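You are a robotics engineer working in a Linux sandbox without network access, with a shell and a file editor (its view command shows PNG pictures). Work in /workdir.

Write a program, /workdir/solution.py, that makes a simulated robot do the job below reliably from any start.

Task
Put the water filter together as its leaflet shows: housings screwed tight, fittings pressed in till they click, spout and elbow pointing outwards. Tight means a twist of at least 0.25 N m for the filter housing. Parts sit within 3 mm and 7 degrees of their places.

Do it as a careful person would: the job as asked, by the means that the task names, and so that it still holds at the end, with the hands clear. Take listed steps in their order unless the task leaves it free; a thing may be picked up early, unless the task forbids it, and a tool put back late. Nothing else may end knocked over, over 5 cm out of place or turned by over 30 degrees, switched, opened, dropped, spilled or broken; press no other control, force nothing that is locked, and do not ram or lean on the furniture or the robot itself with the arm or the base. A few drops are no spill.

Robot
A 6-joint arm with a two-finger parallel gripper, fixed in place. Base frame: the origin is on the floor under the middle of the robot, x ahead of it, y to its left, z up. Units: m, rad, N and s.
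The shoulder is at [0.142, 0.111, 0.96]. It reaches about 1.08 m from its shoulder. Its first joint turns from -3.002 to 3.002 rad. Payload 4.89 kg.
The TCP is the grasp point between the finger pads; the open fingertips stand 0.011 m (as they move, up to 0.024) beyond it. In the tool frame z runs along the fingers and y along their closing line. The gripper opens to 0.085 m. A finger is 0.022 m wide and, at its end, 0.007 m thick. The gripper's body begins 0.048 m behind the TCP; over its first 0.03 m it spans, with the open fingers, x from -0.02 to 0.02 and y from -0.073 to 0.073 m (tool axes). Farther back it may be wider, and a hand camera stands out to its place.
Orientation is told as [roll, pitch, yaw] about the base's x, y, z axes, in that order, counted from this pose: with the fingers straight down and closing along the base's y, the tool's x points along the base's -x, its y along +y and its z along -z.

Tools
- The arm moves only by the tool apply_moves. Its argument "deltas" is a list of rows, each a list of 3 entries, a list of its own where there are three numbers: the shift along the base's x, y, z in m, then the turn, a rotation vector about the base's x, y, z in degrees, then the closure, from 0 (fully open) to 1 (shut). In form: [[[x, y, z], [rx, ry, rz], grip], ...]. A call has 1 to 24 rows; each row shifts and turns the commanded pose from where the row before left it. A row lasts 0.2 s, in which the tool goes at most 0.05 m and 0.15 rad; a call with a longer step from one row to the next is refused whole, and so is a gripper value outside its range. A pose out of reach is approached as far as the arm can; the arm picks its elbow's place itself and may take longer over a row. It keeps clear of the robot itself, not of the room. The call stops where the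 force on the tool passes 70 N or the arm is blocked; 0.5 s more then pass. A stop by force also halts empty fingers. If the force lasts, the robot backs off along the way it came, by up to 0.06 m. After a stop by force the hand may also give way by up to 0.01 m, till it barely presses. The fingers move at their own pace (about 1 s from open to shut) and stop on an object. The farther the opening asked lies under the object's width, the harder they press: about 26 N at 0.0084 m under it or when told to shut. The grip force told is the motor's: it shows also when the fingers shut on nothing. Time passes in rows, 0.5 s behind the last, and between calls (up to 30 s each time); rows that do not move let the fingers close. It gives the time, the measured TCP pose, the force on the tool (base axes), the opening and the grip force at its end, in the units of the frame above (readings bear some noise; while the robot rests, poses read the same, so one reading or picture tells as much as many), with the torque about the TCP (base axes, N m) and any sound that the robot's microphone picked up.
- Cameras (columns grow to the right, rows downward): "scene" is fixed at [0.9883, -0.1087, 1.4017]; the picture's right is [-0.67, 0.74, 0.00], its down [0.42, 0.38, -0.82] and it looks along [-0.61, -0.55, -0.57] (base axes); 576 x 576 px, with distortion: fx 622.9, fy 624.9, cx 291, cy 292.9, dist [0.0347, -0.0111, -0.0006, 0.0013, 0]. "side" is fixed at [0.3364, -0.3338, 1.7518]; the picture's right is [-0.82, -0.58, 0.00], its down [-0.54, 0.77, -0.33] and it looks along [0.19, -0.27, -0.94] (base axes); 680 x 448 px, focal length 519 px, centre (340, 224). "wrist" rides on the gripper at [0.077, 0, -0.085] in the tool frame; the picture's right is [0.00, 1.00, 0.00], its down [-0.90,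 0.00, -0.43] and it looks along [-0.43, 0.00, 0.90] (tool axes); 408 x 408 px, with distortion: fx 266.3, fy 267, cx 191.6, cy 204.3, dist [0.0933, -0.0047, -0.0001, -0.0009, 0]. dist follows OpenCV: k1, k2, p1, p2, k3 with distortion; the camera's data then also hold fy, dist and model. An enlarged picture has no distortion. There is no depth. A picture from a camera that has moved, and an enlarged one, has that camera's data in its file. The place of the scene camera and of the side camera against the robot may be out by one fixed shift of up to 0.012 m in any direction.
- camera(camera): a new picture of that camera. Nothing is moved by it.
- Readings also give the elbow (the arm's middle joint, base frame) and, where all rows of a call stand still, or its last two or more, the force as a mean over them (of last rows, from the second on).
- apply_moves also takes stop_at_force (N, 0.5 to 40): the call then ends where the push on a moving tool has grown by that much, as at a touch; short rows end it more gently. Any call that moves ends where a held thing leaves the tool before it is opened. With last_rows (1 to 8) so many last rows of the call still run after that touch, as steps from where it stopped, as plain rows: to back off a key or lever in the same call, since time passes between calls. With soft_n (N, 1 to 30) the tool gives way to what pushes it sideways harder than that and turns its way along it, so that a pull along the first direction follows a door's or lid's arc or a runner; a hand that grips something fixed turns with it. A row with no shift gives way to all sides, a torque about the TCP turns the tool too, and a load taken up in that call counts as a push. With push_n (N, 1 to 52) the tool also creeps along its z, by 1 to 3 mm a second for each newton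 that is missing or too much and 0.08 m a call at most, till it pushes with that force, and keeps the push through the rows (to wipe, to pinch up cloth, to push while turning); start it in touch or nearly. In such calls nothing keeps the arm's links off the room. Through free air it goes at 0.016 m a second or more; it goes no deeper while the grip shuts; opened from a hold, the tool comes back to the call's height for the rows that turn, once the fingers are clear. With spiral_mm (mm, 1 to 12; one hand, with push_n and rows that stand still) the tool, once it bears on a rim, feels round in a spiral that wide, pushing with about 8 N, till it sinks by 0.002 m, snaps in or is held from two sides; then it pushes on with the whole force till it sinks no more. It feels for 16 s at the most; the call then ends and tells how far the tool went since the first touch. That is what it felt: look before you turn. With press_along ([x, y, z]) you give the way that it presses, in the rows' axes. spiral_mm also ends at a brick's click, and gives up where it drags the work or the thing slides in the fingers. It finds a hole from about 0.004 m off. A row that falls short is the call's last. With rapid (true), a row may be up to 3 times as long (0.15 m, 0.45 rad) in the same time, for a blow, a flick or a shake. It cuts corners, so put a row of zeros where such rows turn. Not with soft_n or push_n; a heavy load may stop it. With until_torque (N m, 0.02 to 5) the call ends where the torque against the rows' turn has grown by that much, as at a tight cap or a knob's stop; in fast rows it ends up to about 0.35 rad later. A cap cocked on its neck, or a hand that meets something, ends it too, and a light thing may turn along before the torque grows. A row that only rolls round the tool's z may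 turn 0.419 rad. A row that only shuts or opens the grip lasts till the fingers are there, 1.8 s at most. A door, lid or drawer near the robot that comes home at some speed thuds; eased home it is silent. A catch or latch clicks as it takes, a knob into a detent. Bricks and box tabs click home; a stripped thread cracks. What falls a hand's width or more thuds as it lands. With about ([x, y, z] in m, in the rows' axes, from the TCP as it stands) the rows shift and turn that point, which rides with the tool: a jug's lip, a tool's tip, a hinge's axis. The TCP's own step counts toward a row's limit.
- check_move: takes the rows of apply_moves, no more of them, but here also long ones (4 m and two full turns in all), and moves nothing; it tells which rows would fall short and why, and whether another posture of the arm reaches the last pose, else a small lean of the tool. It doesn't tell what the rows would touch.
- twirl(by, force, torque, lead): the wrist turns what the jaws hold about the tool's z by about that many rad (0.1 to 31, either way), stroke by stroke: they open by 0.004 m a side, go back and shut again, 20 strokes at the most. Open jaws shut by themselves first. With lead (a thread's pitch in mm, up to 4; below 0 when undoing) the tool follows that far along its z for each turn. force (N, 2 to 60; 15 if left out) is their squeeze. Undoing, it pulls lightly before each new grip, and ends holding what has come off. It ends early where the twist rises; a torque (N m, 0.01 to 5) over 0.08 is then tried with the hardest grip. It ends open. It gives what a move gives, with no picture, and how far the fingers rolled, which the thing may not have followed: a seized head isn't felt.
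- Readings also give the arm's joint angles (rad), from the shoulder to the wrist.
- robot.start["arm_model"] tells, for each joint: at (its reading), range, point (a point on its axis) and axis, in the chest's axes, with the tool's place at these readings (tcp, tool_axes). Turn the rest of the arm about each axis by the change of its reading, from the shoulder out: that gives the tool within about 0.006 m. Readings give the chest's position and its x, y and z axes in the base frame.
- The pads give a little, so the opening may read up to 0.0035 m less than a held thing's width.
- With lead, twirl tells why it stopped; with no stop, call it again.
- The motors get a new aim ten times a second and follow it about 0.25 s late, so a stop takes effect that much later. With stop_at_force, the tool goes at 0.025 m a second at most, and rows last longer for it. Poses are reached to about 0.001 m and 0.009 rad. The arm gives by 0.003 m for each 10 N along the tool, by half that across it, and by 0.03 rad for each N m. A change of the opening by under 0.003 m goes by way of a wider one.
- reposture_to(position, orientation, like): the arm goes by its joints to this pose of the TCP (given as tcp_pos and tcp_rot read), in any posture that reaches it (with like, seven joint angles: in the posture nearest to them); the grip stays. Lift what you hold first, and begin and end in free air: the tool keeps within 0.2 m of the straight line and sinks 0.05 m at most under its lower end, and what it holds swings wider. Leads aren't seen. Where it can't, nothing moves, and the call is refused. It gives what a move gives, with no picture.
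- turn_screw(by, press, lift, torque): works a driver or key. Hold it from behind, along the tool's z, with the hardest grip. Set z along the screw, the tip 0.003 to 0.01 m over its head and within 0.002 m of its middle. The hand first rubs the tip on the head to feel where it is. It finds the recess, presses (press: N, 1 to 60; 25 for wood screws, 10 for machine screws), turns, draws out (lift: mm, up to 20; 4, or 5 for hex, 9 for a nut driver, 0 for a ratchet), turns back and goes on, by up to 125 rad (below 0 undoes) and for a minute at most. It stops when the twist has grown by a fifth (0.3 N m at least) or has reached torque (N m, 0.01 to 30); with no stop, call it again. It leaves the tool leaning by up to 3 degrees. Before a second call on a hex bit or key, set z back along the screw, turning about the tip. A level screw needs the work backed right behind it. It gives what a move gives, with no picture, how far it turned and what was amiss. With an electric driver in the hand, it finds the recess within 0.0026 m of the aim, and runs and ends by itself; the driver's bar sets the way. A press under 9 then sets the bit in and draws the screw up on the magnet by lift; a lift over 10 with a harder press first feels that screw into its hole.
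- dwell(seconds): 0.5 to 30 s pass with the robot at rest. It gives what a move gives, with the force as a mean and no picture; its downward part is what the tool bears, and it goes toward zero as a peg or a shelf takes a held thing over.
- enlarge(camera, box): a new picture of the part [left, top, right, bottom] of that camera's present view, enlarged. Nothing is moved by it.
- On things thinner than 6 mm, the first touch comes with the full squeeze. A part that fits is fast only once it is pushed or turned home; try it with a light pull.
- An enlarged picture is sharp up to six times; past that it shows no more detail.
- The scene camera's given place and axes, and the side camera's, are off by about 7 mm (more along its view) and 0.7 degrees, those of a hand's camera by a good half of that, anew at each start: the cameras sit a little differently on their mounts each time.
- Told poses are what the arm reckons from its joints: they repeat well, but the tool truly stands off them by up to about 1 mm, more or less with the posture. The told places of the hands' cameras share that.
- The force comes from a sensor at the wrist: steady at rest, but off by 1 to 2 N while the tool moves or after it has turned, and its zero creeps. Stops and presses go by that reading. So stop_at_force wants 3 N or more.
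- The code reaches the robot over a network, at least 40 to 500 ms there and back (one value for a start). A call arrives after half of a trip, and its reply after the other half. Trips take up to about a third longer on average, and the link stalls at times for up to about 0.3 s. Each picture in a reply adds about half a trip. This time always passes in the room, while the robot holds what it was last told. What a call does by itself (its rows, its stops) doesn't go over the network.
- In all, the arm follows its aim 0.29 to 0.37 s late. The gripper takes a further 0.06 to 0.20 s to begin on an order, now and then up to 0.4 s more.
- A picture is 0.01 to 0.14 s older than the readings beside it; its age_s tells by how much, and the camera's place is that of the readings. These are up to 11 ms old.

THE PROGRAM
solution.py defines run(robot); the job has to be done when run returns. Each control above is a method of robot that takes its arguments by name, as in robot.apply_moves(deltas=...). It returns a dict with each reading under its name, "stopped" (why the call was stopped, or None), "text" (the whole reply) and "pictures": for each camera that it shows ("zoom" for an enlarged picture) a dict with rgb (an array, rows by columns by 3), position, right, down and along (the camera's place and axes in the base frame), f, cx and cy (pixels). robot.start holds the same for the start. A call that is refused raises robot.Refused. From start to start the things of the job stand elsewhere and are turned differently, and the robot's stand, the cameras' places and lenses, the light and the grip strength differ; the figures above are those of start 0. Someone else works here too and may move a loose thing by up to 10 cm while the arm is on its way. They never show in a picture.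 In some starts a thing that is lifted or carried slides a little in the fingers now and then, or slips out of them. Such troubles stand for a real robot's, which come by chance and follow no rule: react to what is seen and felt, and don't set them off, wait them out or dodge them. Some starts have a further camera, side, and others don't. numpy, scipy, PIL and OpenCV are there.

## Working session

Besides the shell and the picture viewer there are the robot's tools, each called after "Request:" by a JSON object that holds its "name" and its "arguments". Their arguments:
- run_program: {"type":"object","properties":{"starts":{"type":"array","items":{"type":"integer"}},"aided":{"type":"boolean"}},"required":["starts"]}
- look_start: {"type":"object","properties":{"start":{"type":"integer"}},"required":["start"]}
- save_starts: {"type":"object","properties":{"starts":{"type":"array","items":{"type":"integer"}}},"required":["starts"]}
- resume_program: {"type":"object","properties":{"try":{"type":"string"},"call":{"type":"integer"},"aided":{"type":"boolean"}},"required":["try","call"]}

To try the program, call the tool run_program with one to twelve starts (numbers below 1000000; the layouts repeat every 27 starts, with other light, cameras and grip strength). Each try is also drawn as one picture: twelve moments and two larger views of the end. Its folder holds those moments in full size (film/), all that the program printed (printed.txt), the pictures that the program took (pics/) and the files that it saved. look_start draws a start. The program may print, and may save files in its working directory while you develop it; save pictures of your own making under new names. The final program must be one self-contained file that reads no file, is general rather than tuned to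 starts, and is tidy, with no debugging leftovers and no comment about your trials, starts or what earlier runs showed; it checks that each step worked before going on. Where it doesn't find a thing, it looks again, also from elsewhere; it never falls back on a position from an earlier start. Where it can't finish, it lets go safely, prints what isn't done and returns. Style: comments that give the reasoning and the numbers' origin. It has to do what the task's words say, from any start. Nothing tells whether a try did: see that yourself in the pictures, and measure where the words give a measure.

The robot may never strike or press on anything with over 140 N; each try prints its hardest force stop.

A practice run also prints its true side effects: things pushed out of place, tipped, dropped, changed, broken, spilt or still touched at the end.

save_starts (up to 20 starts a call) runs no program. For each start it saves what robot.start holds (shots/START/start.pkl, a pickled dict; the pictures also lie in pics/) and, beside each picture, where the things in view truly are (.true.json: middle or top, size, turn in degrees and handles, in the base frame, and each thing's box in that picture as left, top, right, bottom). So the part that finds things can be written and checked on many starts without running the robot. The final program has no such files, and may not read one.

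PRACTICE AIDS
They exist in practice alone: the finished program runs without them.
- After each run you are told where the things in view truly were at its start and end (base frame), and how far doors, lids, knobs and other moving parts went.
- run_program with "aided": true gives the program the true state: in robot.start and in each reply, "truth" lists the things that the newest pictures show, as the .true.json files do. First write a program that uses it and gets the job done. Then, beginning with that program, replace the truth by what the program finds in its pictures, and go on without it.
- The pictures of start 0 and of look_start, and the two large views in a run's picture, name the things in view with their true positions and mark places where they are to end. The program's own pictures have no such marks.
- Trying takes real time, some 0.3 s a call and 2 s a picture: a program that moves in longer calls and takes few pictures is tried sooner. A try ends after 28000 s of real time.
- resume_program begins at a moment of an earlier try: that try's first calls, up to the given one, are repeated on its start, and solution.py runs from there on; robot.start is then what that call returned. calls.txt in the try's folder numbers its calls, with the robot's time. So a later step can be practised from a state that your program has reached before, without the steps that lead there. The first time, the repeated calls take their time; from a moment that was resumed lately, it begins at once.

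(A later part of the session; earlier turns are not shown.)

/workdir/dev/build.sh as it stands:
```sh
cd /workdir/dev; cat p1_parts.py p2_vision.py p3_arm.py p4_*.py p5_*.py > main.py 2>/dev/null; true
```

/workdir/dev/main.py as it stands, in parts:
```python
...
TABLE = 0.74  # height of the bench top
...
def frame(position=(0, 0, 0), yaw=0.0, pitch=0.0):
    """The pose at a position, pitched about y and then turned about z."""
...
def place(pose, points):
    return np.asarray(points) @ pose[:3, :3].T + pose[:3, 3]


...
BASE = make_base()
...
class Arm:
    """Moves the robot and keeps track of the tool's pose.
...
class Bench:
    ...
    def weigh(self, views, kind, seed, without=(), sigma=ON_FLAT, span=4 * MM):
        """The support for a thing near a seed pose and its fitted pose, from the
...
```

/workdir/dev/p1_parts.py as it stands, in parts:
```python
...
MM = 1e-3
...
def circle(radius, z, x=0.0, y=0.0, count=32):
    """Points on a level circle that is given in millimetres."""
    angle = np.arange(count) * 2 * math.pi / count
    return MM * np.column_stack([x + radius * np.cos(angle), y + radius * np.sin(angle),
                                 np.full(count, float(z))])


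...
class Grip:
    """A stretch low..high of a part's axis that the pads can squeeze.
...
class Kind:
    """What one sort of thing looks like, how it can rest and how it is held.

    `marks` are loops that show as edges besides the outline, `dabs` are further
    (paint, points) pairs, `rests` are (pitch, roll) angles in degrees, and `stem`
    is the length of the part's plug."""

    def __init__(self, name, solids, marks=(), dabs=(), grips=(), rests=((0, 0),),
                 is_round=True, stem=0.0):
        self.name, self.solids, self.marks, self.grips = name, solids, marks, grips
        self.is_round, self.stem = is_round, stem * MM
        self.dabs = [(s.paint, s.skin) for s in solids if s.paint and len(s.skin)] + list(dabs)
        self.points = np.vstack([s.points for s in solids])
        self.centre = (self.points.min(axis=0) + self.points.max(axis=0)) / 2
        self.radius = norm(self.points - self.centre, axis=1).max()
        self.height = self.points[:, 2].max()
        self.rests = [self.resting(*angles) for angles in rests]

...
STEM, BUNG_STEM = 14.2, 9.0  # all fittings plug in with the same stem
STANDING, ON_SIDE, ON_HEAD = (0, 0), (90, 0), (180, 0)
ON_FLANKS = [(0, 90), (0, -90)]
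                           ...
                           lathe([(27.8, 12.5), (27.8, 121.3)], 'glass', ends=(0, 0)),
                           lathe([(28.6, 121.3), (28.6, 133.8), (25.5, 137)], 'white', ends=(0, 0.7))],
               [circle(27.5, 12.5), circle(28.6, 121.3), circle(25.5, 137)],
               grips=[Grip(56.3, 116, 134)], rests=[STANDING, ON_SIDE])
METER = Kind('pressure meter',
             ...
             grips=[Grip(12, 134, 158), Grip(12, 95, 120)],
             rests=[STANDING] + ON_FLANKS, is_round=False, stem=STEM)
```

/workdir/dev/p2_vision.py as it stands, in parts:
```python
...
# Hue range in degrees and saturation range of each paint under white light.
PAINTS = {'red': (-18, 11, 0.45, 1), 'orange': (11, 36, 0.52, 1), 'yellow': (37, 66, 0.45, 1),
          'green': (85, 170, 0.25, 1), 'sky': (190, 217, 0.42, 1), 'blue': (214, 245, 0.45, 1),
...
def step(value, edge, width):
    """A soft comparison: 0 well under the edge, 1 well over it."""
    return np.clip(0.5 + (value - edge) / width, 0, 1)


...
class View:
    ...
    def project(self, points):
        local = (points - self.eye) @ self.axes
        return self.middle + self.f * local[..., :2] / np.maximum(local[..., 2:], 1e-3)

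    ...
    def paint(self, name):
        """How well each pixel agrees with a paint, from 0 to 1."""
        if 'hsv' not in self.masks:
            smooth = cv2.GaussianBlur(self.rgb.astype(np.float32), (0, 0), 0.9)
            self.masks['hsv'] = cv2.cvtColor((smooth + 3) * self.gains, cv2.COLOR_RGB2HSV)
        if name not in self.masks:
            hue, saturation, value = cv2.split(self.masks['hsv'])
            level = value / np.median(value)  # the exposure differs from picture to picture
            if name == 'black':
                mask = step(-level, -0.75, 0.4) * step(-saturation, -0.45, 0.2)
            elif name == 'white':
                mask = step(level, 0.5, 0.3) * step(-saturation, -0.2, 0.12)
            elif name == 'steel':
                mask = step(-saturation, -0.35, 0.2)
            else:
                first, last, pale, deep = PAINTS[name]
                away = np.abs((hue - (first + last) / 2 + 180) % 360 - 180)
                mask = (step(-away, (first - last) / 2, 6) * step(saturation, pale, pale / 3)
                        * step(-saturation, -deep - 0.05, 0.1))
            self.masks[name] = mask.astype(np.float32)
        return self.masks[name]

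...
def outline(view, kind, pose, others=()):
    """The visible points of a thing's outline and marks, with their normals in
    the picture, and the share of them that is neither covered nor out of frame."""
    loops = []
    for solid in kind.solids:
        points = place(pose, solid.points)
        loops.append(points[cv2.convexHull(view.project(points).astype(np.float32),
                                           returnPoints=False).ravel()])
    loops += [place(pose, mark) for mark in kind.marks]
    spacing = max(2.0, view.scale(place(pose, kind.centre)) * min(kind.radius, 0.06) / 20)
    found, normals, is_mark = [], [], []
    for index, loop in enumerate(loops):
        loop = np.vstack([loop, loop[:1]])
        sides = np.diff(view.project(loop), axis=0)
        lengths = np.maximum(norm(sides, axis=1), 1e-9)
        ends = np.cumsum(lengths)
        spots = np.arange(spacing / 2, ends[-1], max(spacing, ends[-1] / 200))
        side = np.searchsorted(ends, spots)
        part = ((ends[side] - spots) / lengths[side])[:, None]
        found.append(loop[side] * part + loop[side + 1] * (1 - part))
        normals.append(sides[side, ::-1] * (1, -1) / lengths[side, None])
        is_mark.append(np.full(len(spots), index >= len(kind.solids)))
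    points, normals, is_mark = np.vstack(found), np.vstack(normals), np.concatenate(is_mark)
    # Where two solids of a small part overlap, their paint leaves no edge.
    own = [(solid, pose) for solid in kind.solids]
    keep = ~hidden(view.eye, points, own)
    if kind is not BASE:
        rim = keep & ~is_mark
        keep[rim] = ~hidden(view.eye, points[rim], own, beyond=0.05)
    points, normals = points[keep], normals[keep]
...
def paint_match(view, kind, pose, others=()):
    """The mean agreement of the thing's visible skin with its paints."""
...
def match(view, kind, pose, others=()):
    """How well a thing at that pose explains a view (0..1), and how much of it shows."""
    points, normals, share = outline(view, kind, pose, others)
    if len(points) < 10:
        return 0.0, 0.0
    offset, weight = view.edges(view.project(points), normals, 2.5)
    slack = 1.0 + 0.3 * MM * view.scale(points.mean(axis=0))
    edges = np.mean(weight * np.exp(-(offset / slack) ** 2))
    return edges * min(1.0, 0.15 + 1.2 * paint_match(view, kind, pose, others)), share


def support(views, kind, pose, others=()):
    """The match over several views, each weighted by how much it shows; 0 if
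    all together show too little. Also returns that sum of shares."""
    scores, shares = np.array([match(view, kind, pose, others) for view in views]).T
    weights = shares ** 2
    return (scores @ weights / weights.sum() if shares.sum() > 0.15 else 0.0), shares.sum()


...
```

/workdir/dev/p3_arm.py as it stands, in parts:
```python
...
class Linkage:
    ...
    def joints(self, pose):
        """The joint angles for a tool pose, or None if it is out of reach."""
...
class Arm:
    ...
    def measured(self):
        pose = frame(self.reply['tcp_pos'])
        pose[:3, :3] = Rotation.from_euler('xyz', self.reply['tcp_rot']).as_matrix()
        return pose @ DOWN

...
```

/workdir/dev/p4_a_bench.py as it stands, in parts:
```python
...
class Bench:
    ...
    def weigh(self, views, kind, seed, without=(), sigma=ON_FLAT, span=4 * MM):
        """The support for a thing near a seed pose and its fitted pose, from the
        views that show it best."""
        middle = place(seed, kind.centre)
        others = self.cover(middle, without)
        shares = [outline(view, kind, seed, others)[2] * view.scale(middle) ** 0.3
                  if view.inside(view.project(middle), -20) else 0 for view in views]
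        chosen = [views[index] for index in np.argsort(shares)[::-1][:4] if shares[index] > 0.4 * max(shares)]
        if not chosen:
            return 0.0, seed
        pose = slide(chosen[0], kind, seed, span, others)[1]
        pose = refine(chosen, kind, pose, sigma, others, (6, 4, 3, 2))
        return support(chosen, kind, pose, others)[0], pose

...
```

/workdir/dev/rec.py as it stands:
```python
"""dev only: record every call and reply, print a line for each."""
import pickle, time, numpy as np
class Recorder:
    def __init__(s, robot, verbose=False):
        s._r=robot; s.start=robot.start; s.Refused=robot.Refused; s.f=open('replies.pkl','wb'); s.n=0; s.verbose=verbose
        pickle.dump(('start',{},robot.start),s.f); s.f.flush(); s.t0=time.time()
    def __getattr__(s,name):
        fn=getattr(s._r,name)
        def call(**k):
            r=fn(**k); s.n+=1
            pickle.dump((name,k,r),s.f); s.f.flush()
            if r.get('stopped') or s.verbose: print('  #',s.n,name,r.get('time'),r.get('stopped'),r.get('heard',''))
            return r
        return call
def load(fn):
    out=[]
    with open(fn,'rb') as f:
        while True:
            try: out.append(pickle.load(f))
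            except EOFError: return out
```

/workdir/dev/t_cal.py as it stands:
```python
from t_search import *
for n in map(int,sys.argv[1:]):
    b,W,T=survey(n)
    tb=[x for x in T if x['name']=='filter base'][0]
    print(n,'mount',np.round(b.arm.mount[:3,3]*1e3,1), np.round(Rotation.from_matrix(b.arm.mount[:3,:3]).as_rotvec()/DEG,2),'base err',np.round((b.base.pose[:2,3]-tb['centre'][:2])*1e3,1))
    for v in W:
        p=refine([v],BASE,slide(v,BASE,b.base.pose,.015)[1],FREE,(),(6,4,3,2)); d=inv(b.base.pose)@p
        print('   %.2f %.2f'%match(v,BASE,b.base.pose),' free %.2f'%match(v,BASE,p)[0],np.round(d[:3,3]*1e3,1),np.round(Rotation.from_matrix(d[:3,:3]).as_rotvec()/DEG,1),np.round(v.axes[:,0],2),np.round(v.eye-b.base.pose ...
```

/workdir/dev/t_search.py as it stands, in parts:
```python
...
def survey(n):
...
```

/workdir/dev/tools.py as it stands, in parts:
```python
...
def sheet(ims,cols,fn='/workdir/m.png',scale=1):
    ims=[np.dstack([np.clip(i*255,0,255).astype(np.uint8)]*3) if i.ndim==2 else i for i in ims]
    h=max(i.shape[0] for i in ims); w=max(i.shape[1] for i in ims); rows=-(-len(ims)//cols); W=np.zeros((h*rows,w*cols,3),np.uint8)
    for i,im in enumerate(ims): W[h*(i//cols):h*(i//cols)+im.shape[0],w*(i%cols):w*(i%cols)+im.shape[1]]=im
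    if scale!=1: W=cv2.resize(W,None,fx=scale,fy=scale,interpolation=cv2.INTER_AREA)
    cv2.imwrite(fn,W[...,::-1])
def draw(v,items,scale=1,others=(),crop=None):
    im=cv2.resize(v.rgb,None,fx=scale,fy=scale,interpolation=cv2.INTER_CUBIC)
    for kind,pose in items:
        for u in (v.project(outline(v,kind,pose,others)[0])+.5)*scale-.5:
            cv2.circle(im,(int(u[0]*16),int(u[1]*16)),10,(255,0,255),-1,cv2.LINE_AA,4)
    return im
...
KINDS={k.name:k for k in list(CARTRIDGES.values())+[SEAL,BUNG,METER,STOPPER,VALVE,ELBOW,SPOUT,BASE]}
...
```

View /workdir/m.png

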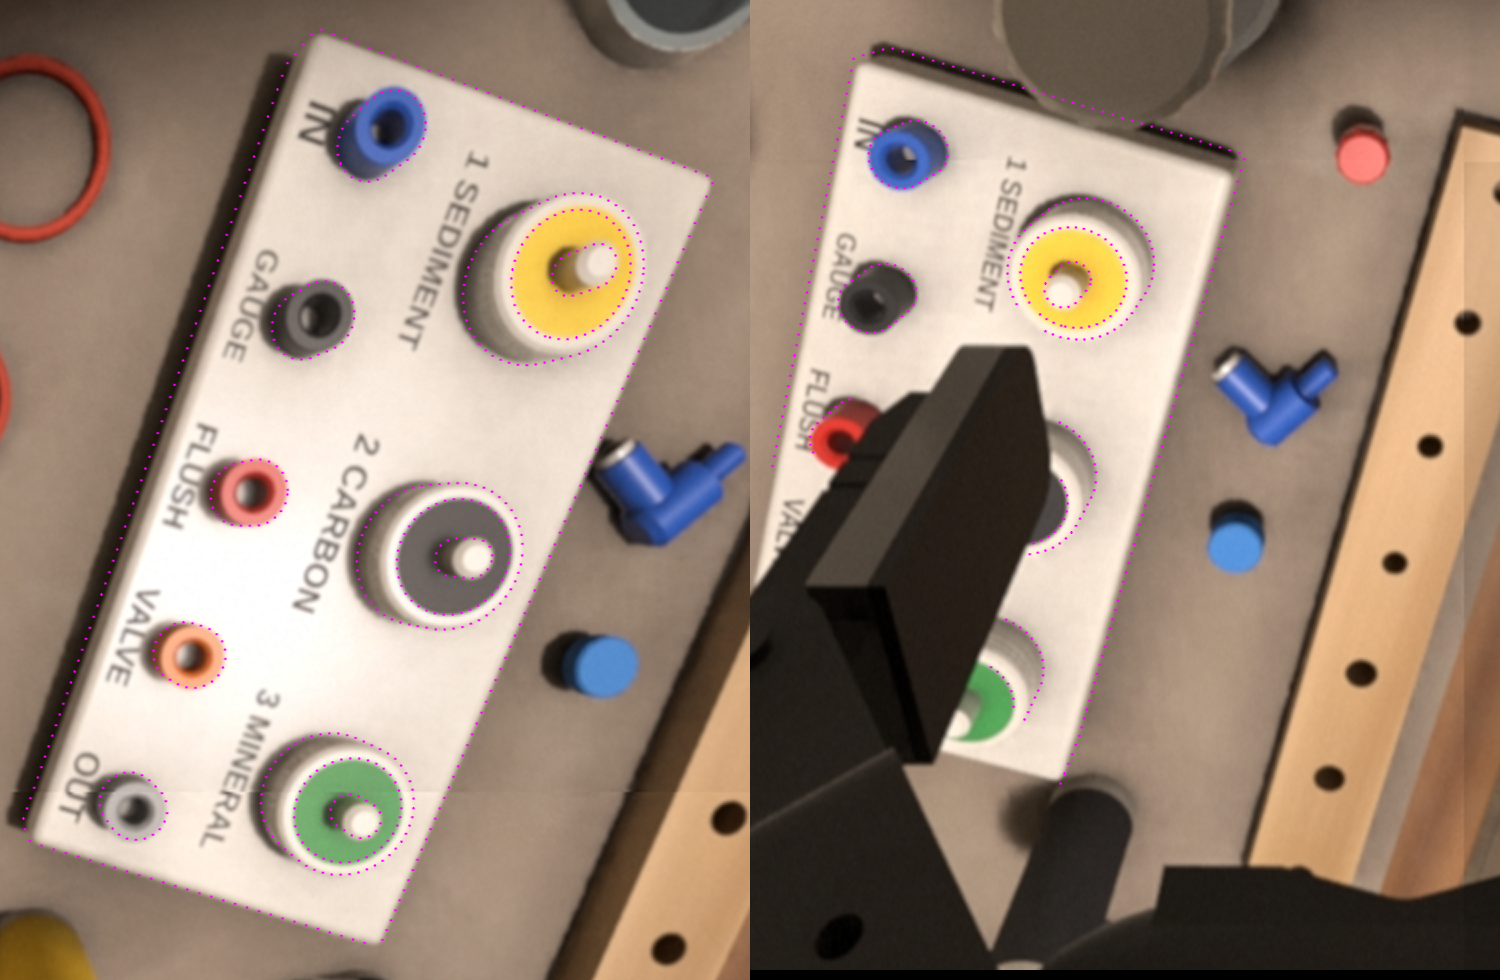

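```bash
cd /workdir/dev; python - <<'EOF'
s=open('p2_vision.py').read()
s=s.replace('''    loops = []
    for solid in kind.solids:
        points = place(pose, solid.points)
        loops.append(points[cv2.convexHull(view.project(points).astype(np.float32),
                                           returnPoints=False).ravel()])
    loops += [place(pose, mark) for mark in kind.marks]
''','''    loops = []
    # The base's plate is left out: its bevel, foot and shadow look all alike.
    for solid in kind.solids[kind is BASE:]:
        points = place(pose, solid.points)
        loops.append(points[cv2.convexHull(view.project(points).astype(np.float32),
                                           returnPoints=False).ravel()])
    rims = len(loops)
    loops += [place(pose, mark) for mark in kind.marks]
''').replace("index >= len(kind.solids)","index >= rims")
open('p2_vision.py','w').write(s)
EOF
sh build.sh; export OMP_NUM_THREADS=1; python t_cal.py 5 3 2 14 | grep mount;  cat > /tmp/x.py <<'EOF'
import sys; sys.path.insert(0,'/workdir/dev')
from t_search import *
ims=[]
for n in (5,3,14):
    b,W,T=survey(n)
    for x in [x for x in T if x['name']==('filter housing')][:1]+[x for x in T if x['name']==('sediment cartridge') and n==14]:
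        k=KINDS[x['name']]; p=frame((*x['centre'][:2],TABLE))
        print(n,x['name'],b.weigh(W,k,p)[0],[(round(match(v,k,p)[0],2),round(match(v,k,p)[1],2),round(paint_match(v,k,p),2)) for v in W])
        for v in sorted(W,key=lambda v:-outline(v,k,p)[2])[:3]:
            u=(v.project(place(p,k.centre))*1.5).astype(int); im=cv2.copyMakeBorder(draw(v,[(k,p)],1.5),200,200,200,200,0)
            ims.append(im[u[1]+20:u[1]+380,u[0]+20:u[0]+380])
sheet(ims,4)
EOF
python /tmp/x.py
```

```text
5 mount [ 0.8  1.6 -8.9] [ 0.29  0.02 -0.51] base err [-0.   1.8]
3 mount [-3.7  3.7  1.9] [-0.31 -0.31 -0.07] base err [ 0.2 -0.5]
2 mount [0.3 0.2 1.4] [-0.36 -0.18 -0.09] base err [-0.3  1. ]
14 mount [2.9 2.  2. ] [-0.04 -0.53 -0.08] base err [ 0.9 -0.2]
5 filter housing 0.4370423901030335 [(np.float64(0.32), np.float64(1.0), np.float32(0.75)), (np.float64(0.27), np.float64(0.61), np.float32(0.73)), (0.0, 0.0, 0.5), (0.0, 0.0, 0.5), (np.float64(0.25), np.float64(0.12), np.float32(1.0)), (np.float64(0.39), np.float64(0.31), np.float32(0.65)), (np.float64(0.17), np.float64(1.0), np.float32(0.38)), (np.float64(0.28), np.float64(0.33), np.float32(0.57))]
3 filter housing 0.3722166256963833 [(np.float64(0.4), np.float64(1.0), np.float32(0.56)), (np.float64(0.55), np.float64(0.38), np.float32(0.71)), (0.0, 0.0, 0.5), (0.0, 0.0, 0.5), (0.0, 0.0, 0.5), (np.float64(0.0), np.float64(0.07), 0.5), (np.float64(0.3), np.float64(1.0), np.float32(0.39)), (np.float64(0.33), np.float64(0.27), np.float32(0.51))]
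14 filter housing 0.47299823170827193 [(np.float64(0.51), np.float64(1.0), np.float32(0.78)), (np.float64(0.48), np.float64(1.0), np.float32(0.81)), (0.0, 0.0, 0.5), (0.0, 0.0, 0.5), (0.0, 0.0, 0.5), (np.float64(0.22), np.float64(0.21), np.float32(0.5)), (np.float64(0.31), np.float64(1.0), np.float32(0.49)), (np.float64(0.33), np.float64(0.26), np.float32(0.5))]
14 sediment cartridge 0.5012982561889182 [(np.float64(0.34), np.float64(1.0), np.float32(0.36)), (np.float64(0.55), np.float64(0.32), np.float32(0.75)), (np.float64(0.58), np.float64(1.0), np.float32(0.73)), (np.float64(0.39), np.float64(0.66), np.float32(0.62)), (np.float64(0.36), np.float64(1.0), np.float32(0.41)), (0.0, 0.0, 0.5), (np.float64(0.43), np.float64(0.85), np.float32(0.49)), (np.float64(0.43), np.float64(1.0), np.float32(0.43))]
```

View /workdir/m.png

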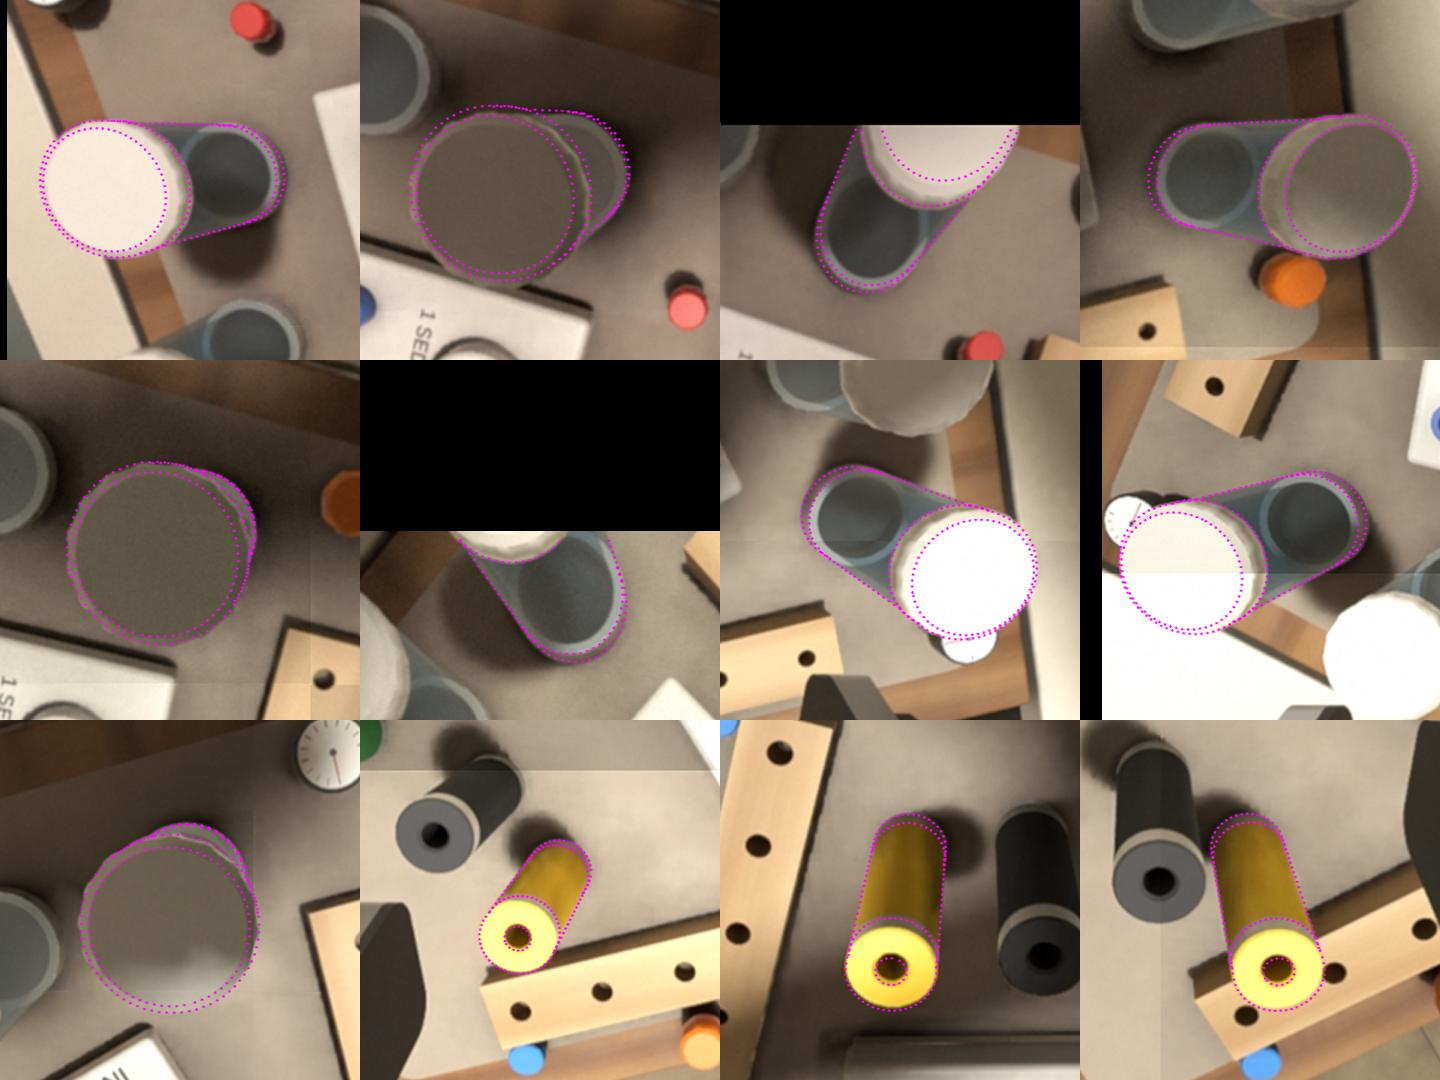

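```bash
cd /workdir/dev; python - <<'EOF'
s=open('p1_parts.py').read()
s=s.replace("(25.5, 137)], 'white', ends=(0, 0.7))],\n               [circle(27.5, 12.5), circle(28.6, 121.3), circle(25.5, 137)],\n               grips=[Grip(56.3, 116, 134)], rests=[STANDING, ON_SIDE])",
"(25.5, 137)], 'steel', ends=(0, 0.7))],\n               [circle(27.5, 12.5), circle(28.6, 121.3)],\n               grips=[Grip(56.3, 116, 134)], rests=[STANDING, ON_SIDE], clarity=0.85)")
s=s.replace("rests=[STANDING] + ON_FLANKS, is_round=False, stem=STEM)","rests=[STANDING] + ON_FLANKS, is_round=False, stem=STEM, clarity=0.85)")
s=s.replace('''    (paint, points) pairs, `rests` are (pitch, roll) angles in degrees, and `stem`
    is the length of the part's plug."""''','''    (paint, points) pairs, `rests` are (pitch, roll) angles in degrees, `stem` is
    the length of the part's plug, and `clarity` is under 1 where glass or polish
    hides some of the outline."""''')
s=s.replace("is_round=True, stem=0.0):","is_round=True, stem=0.0, clarity=1.0):").replace("self.is_round, self.stem = is_round, stem * MM","self.is_round, self.stem, self.clarity = is_round, stem * MM, clarity")
open('p1_parts.py','w').write(s)
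s=open('p2_vision.py').read()
s=s.replace("'orange': (11, 36, 0.52, 1), 'yellow': (37, 66, 0.45, 1),","'orange': (11, 36, 0.52, 1), 'yellow': (33, 66, 0.45, 1),")
s=s.replace('''            self.masks['hsv'] = cv2.cvtColor((smooth + 3) * self.gains, cv2.COLOR_RGB2HSV)
''','''            self.masks['hsv'] = cv2.cvtColor((smooth + 3) * self.gains, cv2.COLOR_RGB2HSV)
            self.masks['glare'] = step(smooth.max(axis=2), 240, 20)
''')
s=s.replace('''                away = np.abs((hue - (first + last) / 2 + 180) % 360 - 180)
''','''                # Glare clips the strongest channel: it pales a paint and turns orange yellowish.
                pale = pale * (1 - 0.45 * self.masks['glare'])
                last = last + 12 * (name == 'orange') * self.masks['glare']
                away = np.abs((hue - (first + last) / 2 + 180) % 360 - 180)
''')
s=s.replace("    return edges * min(1.0, 0.15 + 1.2 * paint_match(view, kind, pose, others)), share","    return edges / kind.clarity * min(1.0, 0.15 + 1.2 * paint_match(view, kind, pose, others)), share")
s=s.replace('''    """The match over several views, each weighted by how much it shows; 0 if
    all together show too little. Also returns that sum of shares."""
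    scores, shares = np.array([match(view, kind, pose, others) for view in views]).T
    weights = shares ** 2
    return (scores @ weights / weights.sum() if shares.sum() > 0.15 else 0.0), shares.sum()
''','''    """The match over several views, each weighted by how much it shows. It is
    lowered where all together show little, since a few edges match by chance."""
    scores, shares = np.array([match(view, kind, pose, others) for view in views]).T
    weights = shares ** 2 + 1e-9
    return scores @ weights / weights.sum() * min(1.0, shares.sum() / 0.7)
''')
open('p2_vision.py','w').write(s)
s=open('p4_a_bench.py').read()
s=s.replace("return support(chosen, kind, pose, others)[0], pose","return support(chosen, kind, pose, others), pose")
open('p4_a_bench.py','w').write(s)
EOF
sh build.sh; export OMP_NUM_THREADS=1; (python t_search.py 2 3 > /tmp/a.txt & python t_search.py 5 14 > /tmp/b.txt; wait); cat /tmp/a.txt /tmp/b.txt
```

```text
2 17 s rods 37 [-3.  7.] hous 67,79,79|50 sedi 69|17 carb 66|37 mine 72|8 bloc 76|30 spou 47|31 mete 66|51 valv 74|27 stop 74|36 elbo 67|26 bung 67,70,77|0 seal 79,81,83|0
3 17 s rods 31 [ 1. 24.] hous 52,63,66|37 sedi 63|16 carb 62|33 mine 60|8 bloc 70|38 spou 67|32 mete 61|38 valv 70|27 stop 77|36 elbo 68|19 bung 71,72,78|0 seal 75,76,76|0
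5 17 s rods 33 [-3.  6.] hous 57,60,64|31 sedi 66|16 carb 55|29 mine 58|9 bloc 67|0 spou 65|31 mete 61|42 valv 75|18 stop 76|32 elbo 55|22 bung 57,63,71|0 seal 71,71,74|0
14 17 s rods 39 [-2.  7.] hous 63,69,79|48 sedi 63|10 carb 62|32 mine 67|11 bloc 77|28 spou 55|40 mete 77|64 valv 67|0 stop 71|33 elbo 55|12 bung 62,77,89|0 seal 70,75,77|0
```

```bash
cd /workdir; grep -h -i -A3 "twirl\|twist" runs/00[5-8]_start0/printed.txt | cut -c1-700 | head -20; cd dev; python - <<'EOF'
from tools import *
L=load('/workdir/runs/012_start5/replies.pkl')
class R: start=L[0][2]
a=Arm(R()); print(a.linkage.limits.round(2).tolist(), a.linkage.shoulder,a.linkage.upper,a.linkage.fore,a.linkage.neck,a.linkage.offset,a.linkage.hand)
for name,k,r in L:
    if name=='apply_moves':
        a.reply=r; print(np.round(a.linkage.joints(a.measured()),2), r['joint angles'], len(k['deltas']))
print([k for k in r], r['text'][:600]); print(L[0][2]['truth'][3])
EOF
```

```text
twirl | cmd [ 0.548  -0.6312  0.8976] | time: 156.2 ; tcp_pos: [0.548, -0.6312, 0.8976] ; tcp_rot: [0.0, 0.014, -0.829] ; ft_force: [0.5, -0.4, -0.2] ; mean force: [1.03, -0.57, -0.36] ; ft_torque: [0.04, 0.1, -0.04] ; opening: 0.0706 ; finger_force: 0.0 ; fingers rolled: 12.793 ; strokes: 7 ; stopped: the twist at the wrist rose to the torque asked for
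[-0.00017607  0.00094448  0.02522873] 123.70197319984436
twirl | cmd [ 0.5483 -0.6311  0.8977] | time: 170.4 ; tcp_pos: [0.5483, -0.6311, 0.8977] ; tcp_rot: [-0.001, 0.012, -1.026] ; ft_force: [0.3, 0.1, -0.3] ; mean force: [0.62, 0.09, -0.47] ; ft_torque: [-0.03, 0.08, -0.01] ; opening: 0.0709 ; finger_force: 0.0 ; fingers rolled: 0.087 ; strokes: 2 ; stopped: the twist at the wrist rose to the torque asked for
[0.00012393 0.00104448 0.02532873] 136.81640625
   shot pre cam-cmd mm [-0.41 -0.13  0.18] read-cmd [ 0.2   0.32 -0.12] rot [-0.001   0.0014 -0.0013]
down | cmd [ 0.4446 -0.5586  0.7822] | time: 179.5 ; tcp_pos: [0.4448, -0.5586, 0.7822] ; tcp_rot: [-0.002, 0.316, -1.573] ; ft_force: [0.3, 1.0, -1.0] ; ft_torque: [-0.1, 0.05, 0.0] ; opening: 0.0436 ; finger_force: 0.0
[[-1.9, 1.95], [-1.58, 1.87], [0.2, 2.78], [-1.07, 4.68], [0.35, 2.79], [-2.97, 2.97]] [ 6.0e-02 -2.0e-04  9.6e-01] 0.42496776141579784 0.39200344369869733 0.09994327000000003 0.13397923 0.24159756000000002
[0.43 0.54 0.91 1.29 1.44 0.68] [0.428, 0.536, 0.0, 0.913, 1.288, 1.438, 0.679] 13
[ 0.65  0.52  0.96  1.4   1.77 -1.18] [0.646, 0.515, 0.0, 0.963, 1.4, 1.77, -1.183] 17
[ 1.06  1.01  0.34  1.4   1.77 -1.82] [1.058, 1.011, 0.0, 0.337, 1.396, 1.773, -1.824] 11
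[0.71 0.94 0.58 1.71 1.36 1.1 ] [0.709, 0.935, 0.0, 0.579, 1.71, 1.363, 1.1] 24
[0.58 0.91 0.67 1.83 1.21 2.2 ] [0.578, 0.908, 0.0, 0.67, 1.827, 1.208, 2.196] 11
[ 0.6   0.98  0.38  1.32  1.73 -0.96] [0.602, 0.976, 0.0, 0.384, 1.316, 1.724, -0.965] 24
[ 0.6   0.99  0.34  1.26  1.77 -1.22] [0.606, 0.99, 0.0, 0.344, 1.26, 1.77, -1.222] 4
[0.08 0.56 1.06 1.43 1.5  0.34] [0.08, 0.565, 0.0, 1.058, 1.426, 1.504, 0.335] 17
[ 0.41 -0.06  1.9   1.81  1.78 -1.42] [0.414, -0.059, 0.0, 1.895, 1.806, 1.777, -1.415] 17
[ 0.75  0.1   1.79  2.1   1.62 -2.92] [0.752, 0.103, 0.0, 1.792, 2.101, 1.621, -2.92] 16
['stopped', 'text', '2.10 times; it has an f, cx and cy of its own', 'truth', 'pictures'] 2.10 times; it has an f, cx and cy of its own
{'name': 'cartridge bung', 'centre': [0.634, 0.682, 0.749], 'size': [0.022, 0.022, 0.019], 'yaw': 73.0, 'tilt': 0, 'foot_top_z': [0.74, 0.759]}
```

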